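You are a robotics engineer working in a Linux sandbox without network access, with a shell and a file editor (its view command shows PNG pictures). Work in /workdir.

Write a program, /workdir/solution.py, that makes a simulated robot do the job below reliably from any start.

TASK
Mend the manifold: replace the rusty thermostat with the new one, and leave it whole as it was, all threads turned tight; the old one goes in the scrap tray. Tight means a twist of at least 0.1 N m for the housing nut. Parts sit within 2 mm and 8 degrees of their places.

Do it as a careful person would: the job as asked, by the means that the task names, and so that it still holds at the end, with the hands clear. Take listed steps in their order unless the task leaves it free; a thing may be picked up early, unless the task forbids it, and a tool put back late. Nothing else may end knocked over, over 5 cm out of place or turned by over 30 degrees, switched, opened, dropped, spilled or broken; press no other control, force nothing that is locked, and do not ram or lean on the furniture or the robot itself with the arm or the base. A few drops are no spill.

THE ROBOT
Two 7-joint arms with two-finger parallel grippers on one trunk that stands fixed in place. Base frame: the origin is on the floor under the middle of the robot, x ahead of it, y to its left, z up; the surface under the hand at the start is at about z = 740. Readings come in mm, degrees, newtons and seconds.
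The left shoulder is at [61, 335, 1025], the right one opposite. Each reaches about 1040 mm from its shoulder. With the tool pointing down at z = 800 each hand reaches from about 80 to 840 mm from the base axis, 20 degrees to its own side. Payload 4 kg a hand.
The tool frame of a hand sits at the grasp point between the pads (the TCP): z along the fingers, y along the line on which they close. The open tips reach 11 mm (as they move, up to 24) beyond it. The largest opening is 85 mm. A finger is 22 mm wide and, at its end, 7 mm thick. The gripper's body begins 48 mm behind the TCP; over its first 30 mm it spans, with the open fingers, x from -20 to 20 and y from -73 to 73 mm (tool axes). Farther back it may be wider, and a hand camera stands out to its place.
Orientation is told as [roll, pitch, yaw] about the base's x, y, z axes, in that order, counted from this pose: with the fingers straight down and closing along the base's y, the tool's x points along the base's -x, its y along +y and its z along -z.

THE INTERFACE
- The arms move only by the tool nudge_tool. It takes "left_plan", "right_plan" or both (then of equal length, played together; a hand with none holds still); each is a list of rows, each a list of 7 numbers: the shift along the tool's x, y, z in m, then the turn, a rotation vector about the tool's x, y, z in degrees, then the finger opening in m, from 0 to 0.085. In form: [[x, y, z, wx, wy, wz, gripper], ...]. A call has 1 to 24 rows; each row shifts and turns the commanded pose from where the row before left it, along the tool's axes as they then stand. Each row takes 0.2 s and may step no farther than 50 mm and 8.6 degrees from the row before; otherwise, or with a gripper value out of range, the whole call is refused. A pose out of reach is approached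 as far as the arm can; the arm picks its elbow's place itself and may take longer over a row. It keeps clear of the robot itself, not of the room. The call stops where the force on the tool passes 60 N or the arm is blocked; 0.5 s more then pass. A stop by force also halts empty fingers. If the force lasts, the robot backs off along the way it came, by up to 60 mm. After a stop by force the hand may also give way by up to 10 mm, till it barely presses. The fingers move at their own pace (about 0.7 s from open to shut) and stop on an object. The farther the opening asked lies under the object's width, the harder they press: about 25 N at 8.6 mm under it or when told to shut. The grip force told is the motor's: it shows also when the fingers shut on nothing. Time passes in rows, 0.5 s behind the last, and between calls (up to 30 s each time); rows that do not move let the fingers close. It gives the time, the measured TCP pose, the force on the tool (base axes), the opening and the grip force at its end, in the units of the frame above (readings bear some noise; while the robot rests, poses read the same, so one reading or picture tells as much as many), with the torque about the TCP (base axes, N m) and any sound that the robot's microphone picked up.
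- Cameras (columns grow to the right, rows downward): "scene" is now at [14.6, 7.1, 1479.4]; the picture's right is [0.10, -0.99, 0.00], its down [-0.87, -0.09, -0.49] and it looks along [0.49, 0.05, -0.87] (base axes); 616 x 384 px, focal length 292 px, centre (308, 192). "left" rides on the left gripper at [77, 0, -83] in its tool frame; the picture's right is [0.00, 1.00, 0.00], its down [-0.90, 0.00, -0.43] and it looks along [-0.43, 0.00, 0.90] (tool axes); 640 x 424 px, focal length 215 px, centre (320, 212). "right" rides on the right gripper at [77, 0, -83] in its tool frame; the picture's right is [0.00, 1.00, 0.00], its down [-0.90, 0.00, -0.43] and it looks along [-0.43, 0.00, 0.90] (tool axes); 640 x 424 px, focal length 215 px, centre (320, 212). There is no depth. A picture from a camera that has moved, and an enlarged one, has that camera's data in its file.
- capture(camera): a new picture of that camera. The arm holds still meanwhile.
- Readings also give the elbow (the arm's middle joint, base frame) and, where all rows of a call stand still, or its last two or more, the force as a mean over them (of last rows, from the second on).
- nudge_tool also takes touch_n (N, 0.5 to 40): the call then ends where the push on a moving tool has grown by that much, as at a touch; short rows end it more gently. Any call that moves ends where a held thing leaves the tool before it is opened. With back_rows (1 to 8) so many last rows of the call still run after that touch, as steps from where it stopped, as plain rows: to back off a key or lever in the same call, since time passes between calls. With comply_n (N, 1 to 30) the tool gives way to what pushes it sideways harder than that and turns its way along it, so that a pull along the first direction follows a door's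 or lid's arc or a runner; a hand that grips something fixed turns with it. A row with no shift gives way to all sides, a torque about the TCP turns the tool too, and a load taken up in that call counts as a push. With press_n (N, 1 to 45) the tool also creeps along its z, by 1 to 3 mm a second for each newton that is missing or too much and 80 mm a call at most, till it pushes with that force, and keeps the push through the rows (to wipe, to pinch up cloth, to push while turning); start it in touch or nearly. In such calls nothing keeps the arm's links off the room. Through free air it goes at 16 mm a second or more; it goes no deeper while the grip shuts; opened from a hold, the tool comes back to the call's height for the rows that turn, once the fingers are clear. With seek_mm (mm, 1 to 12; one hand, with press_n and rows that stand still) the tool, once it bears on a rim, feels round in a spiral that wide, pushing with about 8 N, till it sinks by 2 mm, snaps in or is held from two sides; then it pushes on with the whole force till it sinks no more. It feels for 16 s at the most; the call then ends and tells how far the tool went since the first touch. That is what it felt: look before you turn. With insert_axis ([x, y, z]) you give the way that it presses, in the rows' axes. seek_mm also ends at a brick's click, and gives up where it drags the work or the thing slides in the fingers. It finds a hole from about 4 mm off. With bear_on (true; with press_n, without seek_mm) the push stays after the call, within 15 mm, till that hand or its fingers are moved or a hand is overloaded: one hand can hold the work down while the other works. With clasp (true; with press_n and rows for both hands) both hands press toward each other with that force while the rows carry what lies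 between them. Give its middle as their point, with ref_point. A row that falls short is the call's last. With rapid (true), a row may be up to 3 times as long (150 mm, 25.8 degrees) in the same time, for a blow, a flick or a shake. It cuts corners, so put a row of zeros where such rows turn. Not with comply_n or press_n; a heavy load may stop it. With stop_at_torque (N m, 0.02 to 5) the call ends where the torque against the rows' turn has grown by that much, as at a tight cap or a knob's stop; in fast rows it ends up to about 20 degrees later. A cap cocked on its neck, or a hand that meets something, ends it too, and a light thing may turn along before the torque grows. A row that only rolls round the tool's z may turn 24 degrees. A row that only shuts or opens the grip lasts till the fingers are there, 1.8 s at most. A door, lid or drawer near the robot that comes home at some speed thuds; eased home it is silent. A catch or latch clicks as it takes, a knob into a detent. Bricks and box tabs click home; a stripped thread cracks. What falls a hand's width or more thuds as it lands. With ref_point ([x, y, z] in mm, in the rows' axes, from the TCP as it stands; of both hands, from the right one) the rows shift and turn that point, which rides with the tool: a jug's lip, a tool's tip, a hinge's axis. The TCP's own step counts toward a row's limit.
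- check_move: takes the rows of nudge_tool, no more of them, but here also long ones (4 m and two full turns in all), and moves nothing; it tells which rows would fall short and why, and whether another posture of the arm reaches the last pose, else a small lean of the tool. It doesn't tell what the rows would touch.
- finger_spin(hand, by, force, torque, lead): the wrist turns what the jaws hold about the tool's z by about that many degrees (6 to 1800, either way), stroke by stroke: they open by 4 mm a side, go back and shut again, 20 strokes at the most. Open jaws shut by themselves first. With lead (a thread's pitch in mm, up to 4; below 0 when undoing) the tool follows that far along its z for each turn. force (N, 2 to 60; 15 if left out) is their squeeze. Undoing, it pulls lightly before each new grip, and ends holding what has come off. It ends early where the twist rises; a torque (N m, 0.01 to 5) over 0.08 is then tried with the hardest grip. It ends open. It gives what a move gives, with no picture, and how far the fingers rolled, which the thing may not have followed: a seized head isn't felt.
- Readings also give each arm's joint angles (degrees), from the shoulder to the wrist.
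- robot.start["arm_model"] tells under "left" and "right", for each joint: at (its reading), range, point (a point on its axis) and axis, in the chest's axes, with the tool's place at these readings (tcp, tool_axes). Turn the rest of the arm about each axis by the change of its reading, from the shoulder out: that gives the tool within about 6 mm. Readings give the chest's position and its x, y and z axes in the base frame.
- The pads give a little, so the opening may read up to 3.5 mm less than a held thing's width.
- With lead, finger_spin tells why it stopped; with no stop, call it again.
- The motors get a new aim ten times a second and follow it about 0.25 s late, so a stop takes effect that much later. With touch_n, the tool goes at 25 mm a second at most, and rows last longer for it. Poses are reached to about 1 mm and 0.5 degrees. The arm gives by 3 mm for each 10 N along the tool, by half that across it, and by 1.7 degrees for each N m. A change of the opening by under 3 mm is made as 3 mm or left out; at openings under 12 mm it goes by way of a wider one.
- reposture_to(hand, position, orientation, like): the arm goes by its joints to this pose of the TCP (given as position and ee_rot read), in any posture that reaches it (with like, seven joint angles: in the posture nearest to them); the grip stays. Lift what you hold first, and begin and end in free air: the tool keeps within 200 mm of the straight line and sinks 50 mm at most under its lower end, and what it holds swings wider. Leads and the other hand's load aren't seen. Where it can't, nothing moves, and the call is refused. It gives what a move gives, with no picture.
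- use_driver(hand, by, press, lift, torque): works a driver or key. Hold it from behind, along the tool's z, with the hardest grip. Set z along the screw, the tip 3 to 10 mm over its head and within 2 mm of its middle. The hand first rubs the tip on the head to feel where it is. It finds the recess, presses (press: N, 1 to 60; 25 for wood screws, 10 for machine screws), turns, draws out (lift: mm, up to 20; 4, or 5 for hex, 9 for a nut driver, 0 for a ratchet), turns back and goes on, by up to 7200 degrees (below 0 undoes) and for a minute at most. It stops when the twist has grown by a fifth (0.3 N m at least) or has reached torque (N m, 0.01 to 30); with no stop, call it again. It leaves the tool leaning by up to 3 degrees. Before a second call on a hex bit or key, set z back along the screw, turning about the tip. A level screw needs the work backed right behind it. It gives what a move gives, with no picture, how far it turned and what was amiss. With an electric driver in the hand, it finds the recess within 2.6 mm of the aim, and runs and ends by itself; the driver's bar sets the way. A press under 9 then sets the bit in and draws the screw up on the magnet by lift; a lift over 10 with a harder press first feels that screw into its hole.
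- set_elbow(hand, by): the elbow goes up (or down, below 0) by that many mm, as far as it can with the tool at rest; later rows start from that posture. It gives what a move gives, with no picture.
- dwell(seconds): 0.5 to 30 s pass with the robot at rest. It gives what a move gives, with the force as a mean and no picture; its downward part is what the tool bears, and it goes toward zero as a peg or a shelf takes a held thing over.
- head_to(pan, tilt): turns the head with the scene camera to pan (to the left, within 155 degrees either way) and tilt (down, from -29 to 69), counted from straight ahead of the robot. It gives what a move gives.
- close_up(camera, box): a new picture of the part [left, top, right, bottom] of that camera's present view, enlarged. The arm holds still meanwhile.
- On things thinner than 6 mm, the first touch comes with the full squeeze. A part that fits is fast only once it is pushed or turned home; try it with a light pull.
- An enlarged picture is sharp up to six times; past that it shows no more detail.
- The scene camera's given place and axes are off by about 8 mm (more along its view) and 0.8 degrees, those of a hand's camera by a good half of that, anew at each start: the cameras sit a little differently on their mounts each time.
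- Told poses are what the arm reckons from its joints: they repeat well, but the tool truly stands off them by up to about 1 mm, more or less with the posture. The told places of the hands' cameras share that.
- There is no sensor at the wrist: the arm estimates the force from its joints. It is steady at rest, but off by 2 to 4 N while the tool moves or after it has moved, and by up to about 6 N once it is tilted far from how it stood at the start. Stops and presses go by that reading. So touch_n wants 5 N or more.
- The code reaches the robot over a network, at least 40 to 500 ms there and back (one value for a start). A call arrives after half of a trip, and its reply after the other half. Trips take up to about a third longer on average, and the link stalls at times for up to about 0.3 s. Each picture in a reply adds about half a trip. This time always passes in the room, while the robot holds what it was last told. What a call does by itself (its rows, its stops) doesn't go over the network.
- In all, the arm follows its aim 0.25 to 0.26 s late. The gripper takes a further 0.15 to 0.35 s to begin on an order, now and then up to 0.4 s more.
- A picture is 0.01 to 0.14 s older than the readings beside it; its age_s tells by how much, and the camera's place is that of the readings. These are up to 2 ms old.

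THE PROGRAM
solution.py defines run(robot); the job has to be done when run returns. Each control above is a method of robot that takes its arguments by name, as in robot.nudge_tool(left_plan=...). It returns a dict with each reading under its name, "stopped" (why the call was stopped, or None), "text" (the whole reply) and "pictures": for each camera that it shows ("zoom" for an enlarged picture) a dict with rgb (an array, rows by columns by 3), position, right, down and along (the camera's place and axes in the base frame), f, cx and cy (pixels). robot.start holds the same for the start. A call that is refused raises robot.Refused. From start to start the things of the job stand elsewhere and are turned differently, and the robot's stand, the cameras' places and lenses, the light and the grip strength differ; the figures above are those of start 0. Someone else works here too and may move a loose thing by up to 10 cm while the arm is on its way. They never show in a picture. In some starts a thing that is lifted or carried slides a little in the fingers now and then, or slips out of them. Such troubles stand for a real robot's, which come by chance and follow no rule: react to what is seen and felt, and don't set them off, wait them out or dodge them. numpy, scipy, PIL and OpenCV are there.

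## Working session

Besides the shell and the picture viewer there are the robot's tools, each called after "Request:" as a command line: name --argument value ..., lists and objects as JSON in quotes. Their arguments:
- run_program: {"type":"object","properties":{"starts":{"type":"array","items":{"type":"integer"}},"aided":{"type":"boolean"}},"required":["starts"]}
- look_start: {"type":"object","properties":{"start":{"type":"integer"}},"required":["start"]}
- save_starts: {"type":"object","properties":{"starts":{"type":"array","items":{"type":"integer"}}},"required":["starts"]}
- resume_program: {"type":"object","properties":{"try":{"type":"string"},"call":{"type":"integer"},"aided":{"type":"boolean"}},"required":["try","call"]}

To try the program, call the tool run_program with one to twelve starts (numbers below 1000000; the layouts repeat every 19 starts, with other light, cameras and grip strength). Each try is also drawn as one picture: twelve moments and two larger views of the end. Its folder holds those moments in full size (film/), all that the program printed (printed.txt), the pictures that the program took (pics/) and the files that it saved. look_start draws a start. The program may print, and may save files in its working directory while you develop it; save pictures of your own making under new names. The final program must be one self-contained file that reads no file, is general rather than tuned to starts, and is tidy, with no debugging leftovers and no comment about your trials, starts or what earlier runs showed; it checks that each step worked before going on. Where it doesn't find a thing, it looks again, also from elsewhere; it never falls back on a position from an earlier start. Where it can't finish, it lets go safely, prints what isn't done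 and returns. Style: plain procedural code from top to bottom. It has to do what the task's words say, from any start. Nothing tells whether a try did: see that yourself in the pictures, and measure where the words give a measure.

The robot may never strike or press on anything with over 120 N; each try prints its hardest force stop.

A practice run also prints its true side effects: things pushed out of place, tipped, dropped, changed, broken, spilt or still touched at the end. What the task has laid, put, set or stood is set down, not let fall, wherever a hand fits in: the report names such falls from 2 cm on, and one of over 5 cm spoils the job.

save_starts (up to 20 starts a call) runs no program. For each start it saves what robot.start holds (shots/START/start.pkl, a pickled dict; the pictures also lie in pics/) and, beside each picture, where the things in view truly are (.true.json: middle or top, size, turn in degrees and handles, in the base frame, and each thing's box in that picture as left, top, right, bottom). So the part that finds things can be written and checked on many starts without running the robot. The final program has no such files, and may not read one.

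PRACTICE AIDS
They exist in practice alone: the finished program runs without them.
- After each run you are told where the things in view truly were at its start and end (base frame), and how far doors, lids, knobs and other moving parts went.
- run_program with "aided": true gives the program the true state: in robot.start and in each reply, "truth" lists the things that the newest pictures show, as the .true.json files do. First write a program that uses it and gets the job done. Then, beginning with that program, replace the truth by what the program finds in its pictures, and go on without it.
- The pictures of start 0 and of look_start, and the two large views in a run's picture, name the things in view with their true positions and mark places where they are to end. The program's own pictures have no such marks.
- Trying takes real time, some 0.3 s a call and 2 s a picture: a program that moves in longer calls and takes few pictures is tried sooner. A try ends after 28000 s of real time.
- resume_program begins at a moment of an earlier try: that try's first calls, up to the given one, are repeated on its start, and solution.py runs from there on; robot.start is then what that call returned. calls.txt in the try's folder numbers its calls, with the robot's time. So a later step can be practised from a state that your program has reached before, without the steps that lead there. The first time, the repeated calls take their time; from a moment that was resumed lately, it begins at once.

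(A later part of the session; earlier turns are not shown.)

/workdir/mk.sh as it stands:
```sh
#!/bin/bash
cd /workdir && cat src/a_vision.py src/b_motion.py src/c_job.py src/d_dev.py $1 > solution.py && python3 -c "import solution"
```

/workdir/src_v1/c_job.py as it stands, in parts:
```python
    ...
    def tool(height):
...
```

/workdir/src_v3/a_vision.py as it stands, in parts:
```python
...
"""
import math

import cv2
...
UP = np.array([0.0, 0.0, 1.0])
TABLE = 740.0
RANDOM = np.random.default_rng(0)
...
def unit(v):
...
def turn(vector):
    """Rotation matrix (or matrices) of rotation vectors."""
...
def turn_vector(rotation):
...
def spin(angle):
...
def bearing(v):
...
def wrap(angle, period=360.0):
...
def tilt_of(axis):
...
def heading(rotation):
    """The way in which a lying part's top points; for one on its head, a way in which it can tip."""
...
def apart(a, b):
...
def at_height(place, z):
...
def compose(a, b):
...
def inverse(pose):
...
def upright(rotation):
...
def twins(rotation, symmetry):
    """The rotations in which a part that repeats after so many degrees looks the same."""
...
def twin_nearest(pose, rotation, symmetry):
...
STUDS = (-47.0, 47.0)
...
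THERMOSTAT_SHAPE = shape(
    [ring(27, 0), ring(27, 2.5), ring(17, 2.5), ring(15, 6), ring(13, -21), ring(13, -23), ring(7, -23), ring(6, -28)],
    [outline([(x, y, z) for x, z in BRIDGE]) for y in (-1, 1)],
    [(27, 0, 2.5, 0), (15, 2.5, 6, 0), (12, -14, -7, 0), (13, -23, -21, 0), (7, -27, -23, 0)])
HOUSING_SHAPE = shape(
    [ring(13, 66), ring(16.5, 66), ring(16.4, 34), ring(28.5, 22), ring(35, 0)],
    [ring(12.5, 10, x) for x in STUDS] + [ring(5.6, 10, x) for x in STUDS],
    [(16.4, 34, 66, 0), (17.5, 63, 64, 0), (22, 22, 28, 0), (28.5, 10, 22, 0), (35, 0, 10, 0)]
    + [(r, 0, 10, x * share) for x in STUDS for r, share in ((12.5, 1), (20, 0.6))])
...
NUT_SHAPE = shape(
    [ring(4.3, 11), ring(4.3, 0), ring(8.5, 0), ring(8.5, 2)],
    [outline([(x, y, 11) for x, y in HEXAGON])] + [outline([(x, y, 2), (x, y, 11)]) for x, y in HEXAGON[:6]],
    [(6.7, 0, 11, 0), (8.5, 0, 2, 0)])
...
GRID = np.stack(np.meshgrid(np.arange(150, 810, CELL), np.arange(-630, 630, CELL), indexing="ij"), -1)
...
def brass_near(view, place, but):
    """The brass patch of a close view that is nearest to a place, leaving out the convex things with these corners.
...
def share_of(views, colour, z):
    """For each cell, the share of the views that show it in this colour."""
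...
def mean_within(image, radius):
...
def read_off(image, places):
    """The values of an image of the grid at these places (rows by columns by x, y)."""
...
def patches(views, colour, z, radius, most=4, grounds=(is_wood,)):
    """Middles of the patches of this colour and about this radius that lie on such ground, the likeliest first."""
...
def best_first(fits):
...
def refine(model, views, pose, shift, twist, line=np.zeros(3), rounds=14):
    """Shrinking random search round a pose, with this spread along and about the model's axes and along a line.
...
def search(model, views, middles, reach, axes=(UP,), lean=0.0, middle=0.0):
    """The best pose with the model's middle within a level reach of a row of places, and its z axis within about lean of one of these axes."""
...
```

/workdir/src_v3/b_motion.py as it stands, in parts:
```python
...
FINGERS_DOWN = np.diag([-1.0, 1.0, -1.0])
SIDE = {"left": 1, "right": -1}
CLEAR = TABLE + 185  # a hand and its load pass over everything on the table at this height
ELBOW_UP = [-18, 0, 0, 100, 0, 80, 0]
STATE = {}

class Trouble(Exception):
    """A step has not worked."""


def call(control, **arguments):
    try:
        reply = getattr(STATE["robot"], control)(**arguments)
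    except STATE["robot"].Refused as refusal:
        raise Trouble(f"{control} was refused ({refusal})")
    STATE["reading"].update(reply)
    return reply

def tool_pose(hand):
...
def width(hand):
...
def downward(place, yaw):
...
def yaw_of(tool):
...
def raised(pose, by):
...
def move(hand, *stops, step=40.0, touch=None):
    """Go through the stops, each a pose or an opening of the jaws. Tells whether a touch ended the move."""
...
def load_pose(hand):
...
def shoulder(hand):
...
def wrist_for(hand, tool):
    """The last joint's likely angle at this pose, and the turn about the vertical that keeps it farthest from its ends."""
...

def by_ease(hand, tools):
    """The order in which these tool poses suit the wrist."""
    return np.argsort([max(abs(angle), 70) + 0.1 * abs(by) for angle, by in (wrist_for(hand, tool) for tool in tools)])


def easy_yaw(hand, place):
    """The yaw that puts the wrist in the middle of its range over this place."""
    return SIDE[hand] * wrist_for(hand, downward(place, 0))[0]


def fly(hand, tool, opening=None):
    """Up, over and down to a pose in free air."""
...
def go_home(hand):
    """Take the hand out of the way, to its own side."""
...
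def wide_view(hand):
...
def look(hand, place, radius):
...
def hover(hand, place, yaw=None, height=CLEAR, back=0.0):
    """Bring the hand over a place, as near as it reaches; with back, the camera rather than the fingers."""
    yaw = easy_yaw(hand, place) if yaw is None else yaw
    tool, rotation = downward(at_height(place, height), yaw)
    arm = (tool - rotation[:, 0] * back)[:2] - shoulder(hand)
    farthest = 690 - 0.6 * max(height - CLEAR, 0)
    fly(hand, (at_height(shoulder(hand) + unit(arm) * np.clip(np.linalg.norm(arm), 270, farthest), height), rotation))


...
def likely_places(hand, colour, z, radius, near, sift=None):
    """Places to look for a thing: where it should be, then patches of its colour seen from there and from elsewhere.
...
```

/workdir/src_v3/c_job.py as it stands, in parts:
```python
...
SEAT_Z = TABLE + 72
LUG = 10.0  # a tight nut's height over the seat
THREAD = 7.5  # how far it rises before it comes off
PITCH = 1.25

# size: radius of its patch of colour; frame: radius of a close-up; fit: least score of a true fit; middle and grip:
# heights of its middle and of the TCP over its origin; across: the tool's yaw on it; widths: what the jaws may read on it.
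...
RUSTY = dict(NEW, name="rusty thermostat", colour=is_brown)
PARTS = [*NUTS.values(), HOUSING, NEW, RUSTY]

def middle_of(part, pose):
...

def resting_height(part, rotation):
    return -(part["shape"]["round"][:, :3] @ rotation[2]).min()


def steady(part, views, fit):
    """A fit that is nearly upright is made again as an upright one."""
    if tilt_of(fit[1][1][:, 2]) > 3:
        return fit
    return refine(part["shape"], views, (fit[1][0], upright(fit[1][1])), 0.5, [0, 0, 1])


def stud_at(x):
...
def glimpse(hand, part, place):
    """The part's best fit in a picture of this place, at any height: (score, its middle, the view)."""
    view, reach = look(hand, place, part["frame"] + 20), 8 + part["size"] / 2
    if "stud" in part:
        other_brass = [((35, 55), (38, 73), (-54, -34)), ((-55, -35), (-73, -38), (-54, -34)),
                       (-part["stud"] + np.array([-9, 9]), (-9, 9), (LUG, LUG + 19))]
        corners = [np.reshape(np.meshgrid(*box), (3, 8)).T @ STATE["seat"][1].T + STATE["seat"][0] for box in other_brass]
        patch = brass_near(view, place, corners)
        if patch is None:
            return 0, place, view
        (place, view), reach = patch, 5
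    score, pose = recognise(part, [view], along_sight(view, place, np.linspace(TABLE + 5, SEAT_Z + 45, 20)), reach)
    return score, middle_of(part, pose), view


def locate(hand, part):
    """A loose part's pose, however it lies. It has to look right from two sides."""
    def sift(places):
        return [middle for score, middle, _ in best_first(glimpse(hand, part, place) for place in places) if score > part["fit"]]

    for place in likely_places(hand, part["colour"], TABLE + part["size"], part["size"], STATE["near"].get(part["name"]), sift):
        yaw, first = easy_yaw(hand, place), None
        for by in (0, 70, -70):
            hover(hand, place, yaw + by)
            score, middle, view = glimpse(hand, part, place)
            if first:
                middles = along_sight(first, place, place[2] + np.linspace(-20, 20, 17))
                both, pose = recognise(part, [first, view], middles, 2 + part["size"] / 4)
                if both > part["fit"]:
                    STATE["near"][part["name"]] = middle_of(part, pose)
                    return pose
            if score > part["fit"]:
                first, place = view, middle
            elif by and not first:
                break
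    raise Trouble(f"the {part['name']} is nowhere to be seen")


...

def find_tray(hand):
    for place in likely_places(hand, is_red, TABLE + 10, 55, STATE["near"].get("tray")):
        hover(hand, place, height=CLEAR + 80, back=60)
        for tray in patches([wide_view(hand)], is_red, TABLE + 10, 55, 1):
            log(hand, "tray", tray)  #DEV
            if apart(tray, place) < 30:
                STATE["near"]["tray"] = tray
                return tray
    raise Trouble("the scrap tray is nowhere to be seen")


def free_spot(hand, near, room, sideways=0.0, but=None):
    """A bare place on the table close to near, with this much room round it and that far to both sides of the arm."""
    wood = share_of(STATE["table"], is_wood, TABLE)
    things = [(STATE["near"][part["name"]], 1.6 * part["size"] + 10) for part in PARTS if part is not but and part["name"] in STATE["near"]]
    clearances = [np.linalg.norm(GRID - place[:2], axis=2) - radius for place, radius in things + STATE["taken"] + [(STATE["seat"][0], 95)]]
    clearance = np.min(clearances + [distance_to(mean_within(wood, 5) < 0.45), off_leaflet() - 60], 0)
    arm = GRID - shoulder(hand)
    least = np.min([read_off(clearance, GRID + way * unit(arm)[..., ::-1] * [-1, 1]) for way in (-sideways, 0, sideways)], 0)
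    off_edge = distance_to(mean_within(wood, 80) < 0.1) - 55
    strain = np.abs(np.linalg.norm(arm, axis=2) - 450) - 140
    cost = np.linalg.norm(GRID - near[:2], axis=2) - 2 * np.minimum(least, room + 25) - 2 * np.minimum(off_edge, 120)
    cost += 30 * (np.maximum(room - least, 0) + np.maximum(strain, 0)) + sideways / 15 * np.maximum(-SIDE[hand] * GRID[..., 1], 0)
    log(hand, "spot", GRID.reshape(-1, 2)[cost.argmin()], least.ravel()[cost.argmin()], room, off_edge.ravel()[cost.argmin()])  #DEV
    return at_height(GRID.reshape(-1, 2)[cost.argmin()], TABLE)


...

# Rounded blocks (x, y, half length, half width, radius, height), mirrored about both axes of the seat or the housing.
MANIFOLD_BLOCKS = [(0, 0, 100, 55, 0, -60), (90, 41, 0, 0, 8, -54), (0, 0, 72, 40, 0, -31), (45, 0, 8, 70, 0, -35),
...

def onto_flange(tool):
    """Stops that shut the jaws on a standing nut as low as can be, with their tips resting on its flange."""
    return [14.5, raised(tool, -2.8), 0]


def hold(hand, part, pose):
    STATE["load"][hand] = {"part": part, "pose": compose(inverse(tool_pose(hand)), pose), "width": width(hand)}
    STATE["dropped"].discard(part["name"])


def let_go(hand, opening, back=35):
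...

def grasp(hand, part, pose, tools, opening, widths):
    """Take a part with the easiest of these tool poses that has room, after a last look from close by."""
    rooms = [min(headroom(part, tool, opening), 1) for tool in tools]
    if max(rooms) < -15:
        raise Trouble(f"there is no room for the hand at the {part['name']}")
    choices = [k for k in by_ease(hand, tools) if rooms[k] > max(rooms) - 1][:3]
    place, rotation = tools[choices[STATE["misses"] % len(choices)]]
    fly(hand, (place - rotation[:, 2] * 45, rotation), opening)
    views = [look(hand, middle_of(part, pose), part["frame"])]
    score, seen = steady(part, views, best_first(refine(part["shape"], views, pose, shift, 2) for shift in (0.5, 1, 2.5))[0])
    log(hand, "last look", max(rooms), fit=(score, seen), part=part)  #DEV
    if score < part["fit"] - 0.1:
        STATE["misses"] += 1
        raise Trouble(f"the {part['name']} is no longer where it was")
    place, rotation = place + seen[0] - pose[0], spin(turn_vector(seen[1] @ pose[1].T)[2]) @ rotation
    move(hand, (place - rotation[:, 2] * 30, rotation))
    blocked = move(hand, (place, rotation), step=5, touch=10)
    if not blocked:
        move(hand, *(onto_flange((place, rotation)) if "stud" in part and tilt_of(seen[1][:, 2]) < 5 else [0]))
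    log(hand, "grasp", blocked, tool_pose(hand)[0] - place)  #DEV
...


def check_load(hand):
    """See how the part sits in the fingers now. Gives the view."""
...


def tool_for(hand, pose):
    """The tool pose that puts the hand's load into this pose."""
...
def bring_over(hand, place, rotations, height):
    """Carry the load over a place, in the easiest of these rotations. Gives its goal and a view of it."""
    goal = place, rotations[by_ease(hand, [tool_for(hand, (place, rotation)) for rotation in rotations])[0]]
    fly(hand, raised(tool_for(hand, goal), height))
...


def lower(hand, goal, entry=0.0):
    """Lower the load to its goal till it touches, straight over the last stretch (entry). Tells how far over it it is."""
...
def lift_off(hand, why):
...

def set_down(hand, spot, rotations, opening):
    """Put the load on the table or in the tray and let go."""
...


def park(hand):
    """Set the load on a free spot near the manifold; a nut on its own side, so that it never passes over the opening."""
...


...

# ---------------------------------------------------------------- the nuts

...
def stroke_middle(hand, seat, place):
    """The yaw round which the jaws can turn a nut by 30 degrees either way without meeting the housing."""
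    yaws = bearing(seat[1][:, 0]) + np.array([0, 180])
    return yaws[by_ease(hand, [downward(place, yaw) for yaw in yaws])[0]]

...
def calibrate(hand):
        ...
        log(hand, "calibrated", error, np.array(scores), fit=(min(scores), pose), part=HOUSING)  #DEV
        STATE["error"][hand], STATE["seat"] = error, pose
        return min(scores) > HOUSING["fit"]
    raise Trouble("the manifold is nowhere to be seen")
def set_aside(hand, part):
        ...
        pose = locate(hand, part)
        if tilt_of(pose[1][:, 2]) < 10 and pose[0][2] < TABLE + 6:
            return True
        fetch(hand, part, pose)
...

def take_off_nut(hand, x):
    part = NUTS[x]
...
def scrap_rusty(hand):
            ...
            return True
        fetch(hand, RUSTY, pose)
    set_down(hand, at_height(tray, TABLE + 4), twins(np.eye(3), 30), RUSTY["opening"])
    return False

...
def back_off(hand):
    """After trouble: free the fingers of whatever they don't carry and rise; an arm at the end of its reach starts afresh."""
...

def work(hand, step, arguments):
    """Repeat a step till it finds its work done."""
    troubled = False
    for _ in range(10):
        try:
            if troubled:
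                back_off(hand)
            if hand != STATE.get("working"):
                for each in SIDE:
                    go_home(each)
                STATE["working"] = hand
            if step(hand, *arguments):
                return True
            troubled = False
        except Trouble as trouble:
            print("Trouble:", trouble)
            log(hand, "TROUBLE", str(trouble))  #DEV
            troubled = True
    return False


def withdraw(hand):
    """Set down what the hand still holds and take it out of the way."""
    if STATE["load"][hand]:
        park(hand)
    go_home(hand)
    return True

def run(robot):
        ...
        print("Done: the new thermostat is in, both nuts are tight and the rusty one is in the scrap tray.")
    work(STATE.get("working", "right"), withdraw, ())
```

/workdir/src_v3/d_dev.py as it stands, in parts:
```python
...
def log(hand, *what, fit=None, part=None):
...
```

```bash
cd /workdir && python3 - <<'E'
import re
def sub(s, a, b, n=1):
    assert s.count(a) >= 1, a
    assert n == 0 or s.count(a) == n, (a, s.count(a))
    return s.replace(a, b)
def block(s, start, end, new):
    i = s.index(start); j = s.index(end, i)
    return s[:i] + new + s[j:]

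a = open('src/a_vision.py').read()
a = sub(a, "import math\n", "import itertools\nimport math\n")
open('src/a_vision.py', 'w').write(a)

b = open('src/b_motion.py').read()
b = sub(b, 'SIDE = {"left": 1, "right": -1}\n', 'SIDE = {"left": 1, "right": -1}\nOTHER = {"left": "right", "right": "left"}\nREACH = 690  # from the shoulder, with the fingers down\n')
b = sub(b, '''    """A step has not worked."""
''', '''    """A step has not worked."""


class Missing(Trouble):
    """This hand cannot see or reach a part."""

    def __init__(self, part, why):
        super().__init__(f"the {part['name']} is {why}")
        self.part = part
''')
b = block(b, "def by_ease(", "def easy_yaw(", '''def strain(hand, tool):
    """How ill a tool pose suits the wrist and the arm's length."""
    angle, by = wrist_for(hand, tool)
    stretch = apart(tool[0] - 300 * tool[1][:, 2], shoulder(hand))
    return max(abs(angle), 70) + 0.1 * abs(by) + 3 * max(stretch - REACH, 250 - stretch, 0)


''')
b = sub(b, "farthest = 690 - 0.6", "farthest = REACH - 0.6")
b = sub(b, "< 760]", "< REACH + 70]")
open('src/b_motion.py', 'w').write(b)

c = open('src/c_job.py').read()
c = block(c, "# size: radius of its patch", "PARTS = [", '''STUB = np.array([45.0, 55.0, -44.0])  # the manifold's brass hose stub, from the seat

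# size: radius of its patch of colour; frame: radius of a close-up; fit: least score of a true fit; middle and grip:
# heights of its middle and of the TCP over its origin; across: the tool's yaw on it; widths: what the jaws may read on it.
# flank tells how it is taken when it lies: at z along its axis, with the tips at least so far over the ground; and how
# far it is turned in one go, for which share of that the hand leans as it takes it.
# handles are where else it can be pinched: (z along its axis, its axes along which the jaws may shut, thickness).
NUT = {"shape": NUT_SHAPE, "colour": is_brass, "size": 8, "frame": 22, "fit": 0.58, "middle": 5.5, "grip": 28.0,
       "across": 0, "symmetry": 60, "opening": 24, "widths": (11.5, 15.3), "handles": [(6, (1, 1, 1), 13.5)],
       "flank": {"lying": 98, "z": 14, "over": 2.5, "turn": 60, "share": 0, "opening": 26, "widths": (11.5, 18)}}
NUTS = {STUDS[0]: dict(NUT, name="first nut", stud=STUDS[0]), STUDS[1]: dict(NUT, name="second nut", stud=STUDS[1])}
HOUSING = {"name": "housing", "shape": HOUSING_SHAPE, "colour": is_steel, "size": 35, "frame": 62, "fit": 0.45, "middle": 30, "grip": 61.0,
           "across": 90, "symmetry": 180, "opening": 55, "widths": (30, 36), "handles": [(50, (1, 1, 0), 33)],
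           "flank": {"lying": 106, "z": 52, "over": 6, "turn": 60, "share": 0, "opening": 50, "widths": (30, 37)}}
NEW = {"name": "new thermostat", "shape": THERMOSTAT_SHAPE, "colour": is_steel, "size": 22, "frame": 40, "fit": 0.45, "middle": 0, "grip": 32.5,
       "across": 0, "symmetry": 180, "opening": 28, "widths": (9, 14), "handles": [(14, (0, 1, 0), 12), (1, (1, 1, 0), 54), (-15, (1, 1, 0), 26)],
       "flank": {"lying": 59, "z": 1.2, "over": 10, "turn": 80, "share": 0.35, "opening": 68, "widths": (50, 56)}}
RUSTY = dict(NEW, name="rusty thermostat", colour=is_brown)
''')
c = sub(c, "PITCH = 1.25\n\nSTUB", "PITCH = 1.25\nSTUB")
c = block(c, "def resting_height(", "def steady(", '''def stands(pose):
    return tilt_of(pose[1][:, 2]) < 25


def resting_height(part, rotation):
    """How far the part's lowest point lies under its origin."""
    radius, bottom, top, x = part["shape"]["solids"].T
    up = rotation[2]
    solids = x * up[0] + np.minimum(bottom * up[2], top * up[2]) - radius * math.hypot(up[0], up[1])
    return -min(solids.min(), (part["shape"]["round"][:, :3] @ up).min())


''')
c = block(c, '        other_brass = [', '        if patch is None', '''        seat, box = STATE["seat"], np.array(list(itertools.product((-1, 1), repeat=3)))
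        other_brass = [STUB + box * [10, 18, 10], [-part["stud"], 0, LUG + 9.5] + box * 9.5]
        patch = brass_near(view, place, [seat[0] + corners @ seat[1].T for corners in other_brass])
''')
c = sub(c, '''    raise Trouble(f"the {part['name']} is nowhere to be seen")''', '''    raise Missing(part, "nowhere to be seen")''')
c = block(c, "def find_tray(", "def free_spot(", '''def find_tray(hand):
    """The middle of the scrap tray's floor. Notes how its rim lies."""
    for place in likely_places(hand, is_red, TABLE + 10, 55, STATE["near"].get("tray")):
        hover(hand, place, height=CLEAR + 80, back=60)
        view = wide_view(hand)
        for tray in patches([view], is_red, TABLE + 28, 55, 1):
            red = (mean_within(share_of([view], is_red, TABLE + 28), 6) > 0.5) & (np.linalg.norm(GRID - tray[:2], axis=2) < 110)
            middle, sides, angle = cv2.minAreaRect(GRID[red].astype("f4"))
            log(hand, "tray", np.array(middle), np.array(sides), angle + 90 * (sides[0] < sides[1]), [(t["centre"], t["yaw"]) for t in STATE["reading"].get("truth", []) if t["name"] == "scrap tray" and "centre" in t])  #DEV
            if apart(middle, place) < 30:
                STATE["tray"] = at_height(middle, TABLE), spin(angle + 90 * (sides[0] < sides[1]))
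                STATE["near"]["tray"] = at_height(middle, TABLE + 4)
                return STATE["near"]["tray"]
    raise Trouble("the scrap tray is nowhere to be seen")


''')
c = sub(c, "    strain = np.abs(np.linalg.norm(arm, axis=2) - 450) - 140", "    awkward = np.abs(np.linalg.norm(arm, axis=2) - 450) - 140")
c = sub(c, "np.maximum(strain, 0)", "np.maximum(awkward, 0)")
c = block(c, "# Rounded blocks", "def onto_flange(", '''# Rounded blocks: (x, y, half length, half width, radius, height).
MANIFOLD_BLOCKS = ([(0, 0, 900, 900, 0, -72), (0, 0, 100, 55, 0, -60), (0, 0, 72, 40, 0, -31), (*STUB[:2], 8, 15, 0, -35), (0, 0, 0, 0, 36, 0)]
                   + [(x, y, 0, 0, 8, -54) for x in (-90, 90) for y in (-41, 41)]
                   + [(x, 0, 0, 0, radius, height) for x in STUDS for radius, height in ((13, 0), (5, 20))])
HOUSING_BLOCKS = [(0, 0, 0, 0, 35, 10), (0, 0, 28, 0, 22, 10), (0, 0, 47, 0, 13, 10), (0, 0, 0, 0, 29, 28), (0, 0, 0, 0, 18, 66)]
TRAY_BLOCKS = [(x, 0, 2, 60, 0, 28) for x in (-73, 73)] + [(0, y, 75, 2, 0, 28) for y in (-58, 58)]


def tips_beyond(opening):
    return 24.2 - 13.2 * (opening / 85) ** 3


def headroom(part, grip):
    """By how much the fingers, body and camera stay over the table, manifold, housing and tray in this grip."""
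    half, tips = grip["opening"] / 2, tips_beyond(grip["opening"])
    fingers = [(x, half + y, z) for x in (-11, -5.5, 0, 5.5, 11) for y, z in ((0, tips), (7, tips), (14, -5), (22, -15), (30, -25))]
    body = [(x, y, -48) for x in (-20, 0, 20) for y in range(0, 76, 5)] + [(x, y, -65) for x in range(-40, 101, 10) for y in (0, 12, 25)]
    points = np.array(fingers + body)
    points = grip["tool"][0] + np.vstack([points, points * [1, -1, 1]]) @ grip["tool"][1].T
    things = [(STATE["seat"], MANIFOLD_BLOCKS)] + ([(STATE["tray"], TRAY_BLOCKS)] if "tray" in STATE else [])
    if part is not HOUSING:
        things.append(((STATE["near"].get(HOUSING["name"], STATE["seat"][0] + UP * 30) - UP * 30, STATE["seat"][1]), HOUSING_BLOCKS))
    room = 100.0
    for (origin, axes), blocks in things:
        local, blocks = ((points - origin) @ axes)[:, None], np.array(blocks)
        over = np.linalg.norm(np.maximum(np.abs(local[..., :2] - blocks[:, :2]) - blocks[:, 2:4], 0), axis=2) < blocks[:, 4] + 1.5
        room = (local[..., 2] - blocks[:, 5])[over].min(initial=room)
    return room


def cornered(part, grips):
    return STATE["misses"] > 1 or max(headroom(part, grip) for grip in grips) < 0


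def on_top(part, pose):
    """Grips on a standing part from above."""
    place = pose[0] + pose[1][:, 2] * part["grip"]
    return [dict(part, tool=(place, twin @ spin(part["across"]) @ FINGERS_DOWN)) for twin in twins(pose[1], part["symmetry"])]


def on_flank(part, pose, lean=0.0, yaws=(180,)):
    """Grips on a lying part across its level diameter; at yaw 180 the camera is on the side of the part's top."""
    flank = part["flank"]
    tips = pose[0] + pose[1][:, 2] * flank["z"]
    tips[2] = max(tips[2] - 13, pose[0][2] - resting_height(part, pose[1]) + flank["over"])
    rotations = [spin(heading(pose[1])) @ turn([0, lean, 0]) @ spin(yaw) @ FINGERS_DOWN for yaw in yaws]
    return [dict(flank, tool=(tips - rotation[:, 2] * tips_beyond(flank["widths"][1]), rotation)) for rotation in rotations]


def pinches(part, pose):
    """Grips on any handle of a part however it lies, upright or leaning, with the middle or an edge of the pads."""
    points = pose[0] + part["shape"]["edges"][:, :3] @ pose[1].T
    ground, grips = pose[0][2] - resting_height(part, pose[1]), []
    for z, ways, thickness in part["handles"]:
        closings = unit(spin(np.arange(0.0, 360, 15))[:, :, 0] @ pose[1] * ways) @ pose[1].T
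        for closing, lean, off in itertools.product(np.unique(closings.round(4), axis=0), range(-30, 31, 15), (-6, 0, 6)):
            rotation = spin(bearing(closing) - 90) @ turn([90 - tilt_of(closing), 0, 0]) @ turn([0, lean, 0]) @ FINGERS_DOWN
            tips = pose[0] + pose[1][:, 2] * z + rotation[:, 0] * off
            lowest = tips[2] - np.abs(rotation[2, :2]) @ [11, thickness / 2 + 10]
            depth, slant = min(7, (lowest - ground - 2.5) / -rotation[2, 2]), tilt_of(-rotation[:, 2])
            tips = tips + rotation[:, 2] * depth
            local = (points - tips) @ rotation
            span = 2 * np.abs(local[(np.abs(local[:, 0]) < 12.5) & (local[:, 2] < 1.5), 1]).max(initial=thickness / 2)
            if slant < 42 and depth > 0.5 and span < thickness + 8:
                grips.append({"tool": (tips - rotation[:, 2] * tips_beyond(thickness), rotation), "opening": span + 4 + thickness / 8,
                              "widths": (thickness - 5.5, thickness + 5.5), "cost": 2 * slant + 5 * abs(off) - 5 * depth})
    return grips


''')
c = block(c, "def grasp(", "def check_load(", '''def grasp(hand, part, pose, grips):
    """Take a part in the easiest of these grips that has room, after a last look from close by. After a miss, vary the choice."""
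    if apart(pose[0], shoulder(hand)) > max(REACH, apart(pose[0], shoulder(OTHER[hand]))):
        raise Missing(part, f"out of the {hand} hand's reach")
    grips = [dict(grip, room=min(headroom(part, grip), 1)) for grip in grips]
    grip = min(grips, default=None, key=lambda grip: strain(hand, grip["tool"]) + grip.get("cost", 0) - 100 * grip["room"]
               + 100 * STATE["misses"] * RANDOM.random())
    if grip is None or grip["room"] < -15:
        raise Trouble(f"there is no room for the hand at the {part['name']}")
    (place, rotation), opening = grip["tool"], grip["opening"]
    log(hand, "grip", len(grips), "room", float(grip["room"]), "cost", grip.get("cost"), "slant", tilt_of(-rotation[:, 2]), grip["widths"], "open", opening)  #DEV
    fly(hand, (place - rotation[:, 2] * 45, rotation), opening)
    views = [look(hand, middle_of(part, pose), part["frame"])]
    score, seen = steady(part, views, best_first(refine(part["shape"], views, pose, shift, 2) for shift in (0.5, 1, 2.5))[0])
    log(hand, "last look", fit=(score, seen), part=part)  #DEV
    STATE["misses"] += 1
    if score < part["fit"] - 0.1:
        raise Trouble(f"the {part['name']} is no longer where it was")
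    place, rotation = place + seen[0] - pose[0], spin(turn_vector(seen[1] @ pose[1].T)[2]) @ rotation
    move(hand, (place - rotation[:, 2] * 30, rotation))
    blocked = move(hand, (place, rotation), step=5, touch=10)
    if not blocked:
        move(hand, *(onto_flange((place, rotation)) if "stud" in grip and tilt_of(seen[1][:, 2]) < 5 else [0]))
    log(hand, "grasp", blocked, tool_pose(hand)[0] - place)  #DEV
    if blocked or not grip["widths"][0] < width(hand) < grip["widths"][1]:
        let_go(hand, opening, 45)
        raise Trouble(f"the jaws missed the {part['name']}")
    STATE["misses"] = 0
    hold(hand, part, seen)
    move(hand, raised(STATE["aim"][hand], 36), step=6)


''')
c = sub(c, "    goal = place, rotations[by_ease(hand, [tool_for(hand, (place, rotation)) for rotation in rotations])[0]]",
           "    goal = min(((place, rotation) for rotation in rotations), key=lambda pose: strain(hand, tool_for(hand, pose)))")
c = block(c, "def set_down(", "# ---------------------------------------------------------------- the nuts", '''def set_down(hand, spot, rotations):
    """Put the load on the table or in the tray and let go."""
    part = STATE["load"][hand]["part"]
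    goal, _ = bring_over(hand, spot + UP * resting_height(part, rotations[0]), rotations, 22)
    if lower(hand, goal) > 4:
        STATE["taken"].append((spot, 30))
        lift_off(hand, f"something is in the way of the {part['name']}")
    let_go(hand, width(hand) + 15)


def at_rest(hand):
    """The rotation in which to set the load down: upright if it nearly is, else as it was found."""
    pose = load_pose(hand)
    return upright(pose[1]) if stands(pose) else compose(downward(pose[0], yaw_of(tool_pose(hand))), (pose[0], STATE["load"][hand]["found"]))[1]


def park(hand, near=None):
    """Set the load on a free spot near the manifold; a nut on its own side, so that it never passes over the opening."""
    part = STATE["load"][hand]["part"]
    near = stud_at(2.5 * part.get("stud", 0)) if near is None else near
    set_down(hand, free_spot(hand, near, 25 + 1.25 * part["size"], but=part), [STATE["load"][hand]["at rest"]])


def turn_up(hand, part, pose):
    """One step toward standing a lying part up, on a free spot where the hand can lean across its arm, away from the manifold.

    Where the hand has no room, or has to lean to take the part too, it first only lays it ready there.
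    """
    flank, tilt, way = part["flank"], tilt_of(pose[1][:, 2]), heading(pose[1])
    spot = free_spot(hand, pose[0], 55, 90, part)
    arm = bearing(spot[:2] - shoulder(hand))
    across = arm + math.copysign(90, wrap(bearing(STATE["seat"][0] - spot) - arm))
    by = min(tilt, flank["turn"])
    grips = on_flank(part, pose, flank["share"] * by)
    ready = not flank["share"] or (apart(pose[0], spot) < 60 and abs(wrap(way - across)) < 30)
    if not ready or cornered(part, grips):
        by = tilt - flank["lying"] if tilt < 100 else 0
        grips = on_flank(part, pose, 0, (0, 180))
    grasp(hand, part, pose, grips)
    set_down(hand, spot, [spin(across) @ turn([0, -by, 0]) @ spin(-way) @ pose[1]])


def fetch(hand, part, pose):
    """Take a loose part by its top, after getting it out of a corner and standing it up if need be."""
    for _ in range(6):
        if apart(pose[0], STATE["near"].get("tray", pose[0])) < 130:
            find_tray(hand)
        pose = twin_nearest(pose, STATE["seat"][1], part["symmetry"])
        grips = on_top(part, pose) if stands(pose) else on_flank(part, pose, 0, (0, 180))
        if cornered(part, grips):
            grasp(hand, part, pose, pinches(part, pose))
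            park(hand)
        elif stands(pose):
            return grasp(hand, part, pose, grips)
        else:
            turn_up(hand, part, pose)
        pose = locate(hand, part)
    raise Trouble(f"the {part['name']} will not stand up")


''')
c = block(c, "def at_rest(", "def park(", "")
c = sub(c, '''    STATE["load"][hand] = {"part": part, "pose": compose(inverse(tool_pose(hand)), pose), "width": width(hand)}''',
 '''    STATE["load"][hand] = {"part": part, "pose": compose(inverse(tool_pose(hand)), pose), "width": width(hand),
                           "at rest": upright(pose[1]) if stands(pose) else pose[1]}''')
c = sub(c, '''    yaws = bearing(seat[1][:, 0]) + np.array([0, 180])
    return yaws[by_ease(hand, [downward(place, yaw) for yaw in yaws])[0]]''',
 '''    return min(bearing(seat[1][:, 0]) + np.array([0, 180]), key=lambda yaw: strain(hand, downward(place, yaw)))''')
c = sub(c, '''        STATE["error"][hand], STATE["seat"] = error, pose
''', '''        brass = mean_within(share_of(STATE["table"], is_brass, SEAT_Z + STUB[2]), 8)
        rotations = twins(pose[1], 180)
        stubs = read_off(brass, (pose[0] + rotations @ STUB)[None, :, :2])
        log(hand, "stub", stubs, bearing(rotations[stubs.argmax()][:, 0]))  #DEV
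        STATE["error"][hand], STATE["seat"] = error, (pose[0], rotations[stubs.argmax()])
''')
c = sub(c, '''        if tilt_of(pose[1][:, 2]) < 10 and pose[0][2] < TABLE + 6:
            return True''', '''        in_tray = "tray" in STATE["near"] and apart(pose[0], STATE["near"]["tray"]) < 68
        if tilt_of(pose[1][:, 2]) < 10 and pose[0][2] < TABLE + 6 and not in_tray:
            return True''')
c = sub(c, '''        fetch(hand, RUSTY, pose)
    set_down(hand, at_height(tray, TABLE + 4), twins(np.eye(3), 30), RUSTY["opening"])
''', '''        grips = on_top(RUSTY, pose)
        grasp(hand, RUSTY, pose, grips if stands(pose) and not cornered(RUSTY, grips) else pinches(RUSTY, pose))
    set_down(hand, tray, spin(np.arange(0.0, 360, 30)) @ STATE["load"][hand]["at rest"])
''')
c = sub(c, '''def take_off_nut(''', '''def bring_closer(hand, part):
    """Put a part where both hands reach it."""
    if not STATE["load"][hand]:
        pose = locate(hand, part)
        grasp(hand, part, pose, pinches(part, pose))
    park(hand, np.array([350.0, 0.0]))
    return True


def take_off_nut(''')
c = block(c, "def work(", "def withdraw(", '''def work(hand, step, arguments):
    """Repeat a step till it finds its work done. What this hand cannot see or reach, the other brings closer."""
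    patience, trouble = 14, None
    while patience > 0:
        try:
            if trouble:
                back_off(hand)
            if isinstance(trouble, Missing):
                if step is bring_closer:
                    return False
                work(OTHER[hand], bring_closer, (trouble.part,))
            if hand != STATE.get("working"):
                for each in SIDE:
                    go_home(each)
                STATE["working"] = hand
            if step(hand, *arguments):
                return True
            trouble = None
        except Trouble as caught:
            print("Trouble:", caught)
            log(hand, "TROUBLE", str(caught))  #DEV
            trouble = caught
        patience -= 5 if isinstance(trouble, Missing) else 1
    return False


''')
c = sub(c, '''    work(STATE.get("working", "right"), withdraw, ())''', '''    for hand in ("right", "left"):
        work(hand, withdraw, ())''')
open('src/c_job.py', 'w').write(c)
E
grep -n "by_ease\|any_way" src/*.py; ./mk.sh && echo built
```

```text
built
```

```bash
cd /workdir && python3 - <<'E'
c = open('src/c_job.py').read()
i=c.index("def work("); j=c.index("def withdraw(")
c=c[:i]+'''def work(hand, step, arguments):
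    """Repeat a step till it finds its work done. What this hand cannot see or reach, the other brings closer."""
    patience, trouble = 14, None
    while patience > -8:
        try:
            if trouble:
                back_off(hand)
            if patience <= 0 or (isinstance(trouble, Missing) and step is bring_closer):
                break
            if isinstance(trouble, Missing):
                work(OTHER[hand], bring_closer, (trouble.part,))
            if hand != STATE.get("working"):
                for each in SIDE:
                    go_home(each)
                STATE["working"] = hand
            if step(hand, *arguments):
                return True
            trouble = None
        except Trouble as caught:
            print("Trouble:", caught)
            log(hand, "TROUBLE", str(caught))  #DEV
            trouble = caught
        patience -= 5 if isinstance(trouble, Missing) else 1
    return False


'''+c[j:]
open('src/c_job.py','w').write(c)
E
cat > e3.py <<'E'


SALT = 1
CHANCE = {"first nut": 0.4, "second nut": 0.4, "housing": 0.6, "rusty thermostat": 0.8, "new thermostat": 0.55}
MOST = 2
_call, _drops = call, {}
def call(control, **arguments):
    hand = next((h for h in SIDE if h + "_plan" in arguments), None)
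    load = hand and STATE["load"][hand]
    if load and "touch_n" not in arguments:
        rows, name = arguments[hand + "_plan"], load["part"]["name"]
        rng = _drops.setdefault("rng", np.random.default_rng(SALT + int(abs(STATE["seat"][0][0] * 100))))
        if sum(np.linalg.norm(r[:3]) for r in rows) > 0.11 and _drops.get(name, 0) < MOST and rng.random() < CHANCE[name]:
            _drops[name] = _drops.get(name, 0) + 1
            k = int(rng.integers(0, len(rows)))
            rows = rows[:k] + [[*r[:6], min(0.085, (width(hand) + 12) / 1000)] for r in rows[k:k + 3]]
            _call(control, **{hand + "_plan": rows})
            reply = _call(control, **{hand + "_plan": [[0, 0, 0, 0, 0, 0, 0]]})
            log(hand, "DROP", name, k, (tool_pose(hand)[0] - STATE["seat"][0]) @ STATE["seat"][1])
            return dict(reply, stopped="dropped for the test")
    return _call(control, **arguments)


_likely = likely_places
def likely_places(*a, **k):
    t0 = STATE["reading"]["clock"]
    for p in _likely(*a, **k):
        if STATE["reading"]["clock"] - t0 > 200: raise SystemExit("search too long")
        yield p
    _drops["exhausted"] = _drops.get("exhausted", 0) + 1
    if _drops["exhausted"] > 1: raise SystemExit("search exhausted")

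_print = print
def print(*a, **k):
    if "file" in k or a[0] != "Trouble:": _print(*a, **k)
E
./mk.sh e3.py && python3 - <<'E'
import time, numpy as np
import solution as S
from solution import *
STATE.update(seat=(np.array([400,0,812.]),spin(90.)),near={},misses=0,tray=(np.array([400,-200,740.]),spin(90.)))
for part,tilts in ((NUTS[47.0],(0,98,180)),(NEW,(0,59,90,140,180)),(HOUSING,(0,40,106))):
  for tilt in tilts:
    for roll in (0,45,90):
      R=turn([0,tilt,0])@spin(float(roll)); p=np.array([500,200,740+resting_height(part,R)])
      t=time.time(); g=pinches(part,(p,R)); t1=time.time()-t
      ok=[x for x in g if headroom(part,x)>0]
      by={}
      for x in ok: by.setdefault(x['widths'][0]+5.5,[]).append(x['cost'])
      _p=__builtins__.print
      _p(part['name'],tilt,roll,'rest %.1f'%(p[2]-740),len(g),len(ok),{k:(len(v),round(min(v))) for k,v in by.items()},'%.2f %.2f'%(t1,time.time()-t))
E
```

```text
second nut 0 0 rest 0.0 216 216 {13.5: (216, -18)} 0.02 0.08
second nut 0 45 rest 0.0 216 216 {13.5: (216, -18)} 0.02 0.08
second nut 0 90 rest 0.0 216 216 {13.5: (216, -18)} 0.02 0.08
second nut 98 0 rest 8.7 264 264 {13.5: (264, -27)} 0.02 0.09
second nut 98 45 rest 8.7 264 264 {13.5: (264, -27)} 0.02 0.10
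second nut 98 90 rest 8.7 264 264 {13.5: (264, -27)} 0.02 0.10
second nut 180 0 rest 11.0 120 120 {13.5: (120, -12)} 0.02 0.05
second nut 180 45 rest 11.0 120 120 {13.5: (120, -12)} 0.02 0.05
second nut 180 90 rest 11.0 120 120 {13.5: (120, -12)} 0.02 0.05
new thermostat 0 0 rest 28.0 360 360 {54.0: (360, -35)} 0.04 0.15
new thermostat 0 45 rest 28.0 360 360 {54.0: (360, -35)} 0.04 0.15
new thermostat 0 90 rest 28.0 360 360 {54.0: (360, -35)} 0.04 0.15
new thermostat 59 0 rest 23.1 231 231 {12.0: (3, 55), 54.0: (202, -35), 26.0: (26, 25)} 0.04 0.11
new thermostat 59 45 rest 23.1 228 228 {54.0: (202, -35), 26.0: (26, 25)} 0.04 0.11
new thermostat 59 90 rest 23.1 228 228 {54.0: (202, -35), 26.0: (26, 25)} 0.04 0.11
new thermostat 90 0 rest 27.0 87 87 {12.0: (6, -5), 54.0: (60, -35), 26.0: (21, -35)} 0.01 0.04
new thermostat 90 45 rest 27.0 78 78 {54.0: (60, -35), 26.0: (18, -35)} 0.01 0.03
new thermostat 90 90 rest 27.0 81 81 {54.0: (60, -35), 26.0: (21, -35)} 0.01 0.04
new thermostat 140 0 rest 19.3 396 396 {54.0: (154, -35), 26.0: (242, -35)} 0.04 0.16
new thermostat 140 45 rest 19.3 400 400 {54.0: (154, -35), 26.0: (246, -35)} 0.04 0.16
new thermostat 140 90 rest 19.3 402 402 {54.0: (154, -35), 26.0: (248, -35)} 0.04 0.17
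new thermostat 180 0 rest 6.0 432 432 {54.0: (120, -12), 26.0: (312, -35)} 0.04 0.17
new thermostat 180 45 rest 6.0 432 432 {54.0: (120, -12), 26.0: (312, -35)} 0.04 0.17
new thermostat 180 90 rest 6.0 432 432 {54.0: (120, -12), 26.0: (312, -35)} 0.04 0.17
housing 0 0 rest 0.0 360 360 {33.0: (360, -35)} 0.02 0.10
housing 0 45 rest 0.0 360 360 {33.0: (360, -35)} 0.02 0.11
housing 0 90 rest 0.0 360 360 {33.0: (360, -35)} 0.02 0.10
housing 40 0 rest 38.2 312 312 {33.0: (312, -35)} 0.02 0.09
housing 40 45 rest 29.4 312 312 {33.0: (312, -35)} 0.02 0.10
housing 40 90 rest 22.5 312 312 {33.0: (312, -35)} 0.02 0.10
housing 106 0 rest 60.0 182 182 {33.0: (182, -35)} 0.02 0.06
housing 106 45 rest 46.7 182 182 {33.0: (182, -35)} 0.02 0.06
housing 106 90 rest 36.4 198 198 {33.0: (198, -35)} 0.02 0.07
```

```bash
cd /workdir && python3 - <<'E'
a=open('src/a_vision.py').read()
a=a.replace("[(27, 0, 2.5, 0), (15, 2.5, 6, 0),","[(27, 0, 2.5, 0), (15, 2.5, 6, 0), (3.5, 6, 20, 0),")
open('src/a_vision.py','w').write(a)
c=open('src/c_job.py').read()
c=c.replace('"handles": [(14, (0, 1, 0), 12), (1, (1, 1, 0), 54), (-15, (1, 1, 0), 26)]','"handles": [(16, (0, 1, 0), 12), (-15, (1, 1, 0), 26), (1, (1, 1, 0), 54)]')
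c=c.replace('"cost": 2 * slant + 5 * abs(off) - 5 * depth}','"cost": 2 * slant + 5 * abs(off) - 5 * depth + thickness}')
open('src/c_job.py','w').write(c)
E
./mk.sh e3.py; cat > rep.py <<'E'
import sys,glob,re
run=sys.argv[1]; keys=sys.argv[2] if len(sys.argv)>2 else 'DROP|TROUBLE|NOTE'
for d in sorted(glob.glob(f'runs/{run}_start*'),key=lambda d:int(d.split('start')[1])):
    if len(sys.argv)>3 and d.split('start')[1] not in sys.argv[3:]: continue
    print('==',d)
    for l in open(d+'/log.txt'):
        if re.search(keys,l) and 'dropped for the test' not in l: print(l.split('| w')[0].rstrip()[:170])
E
```

```text
(no output)
```

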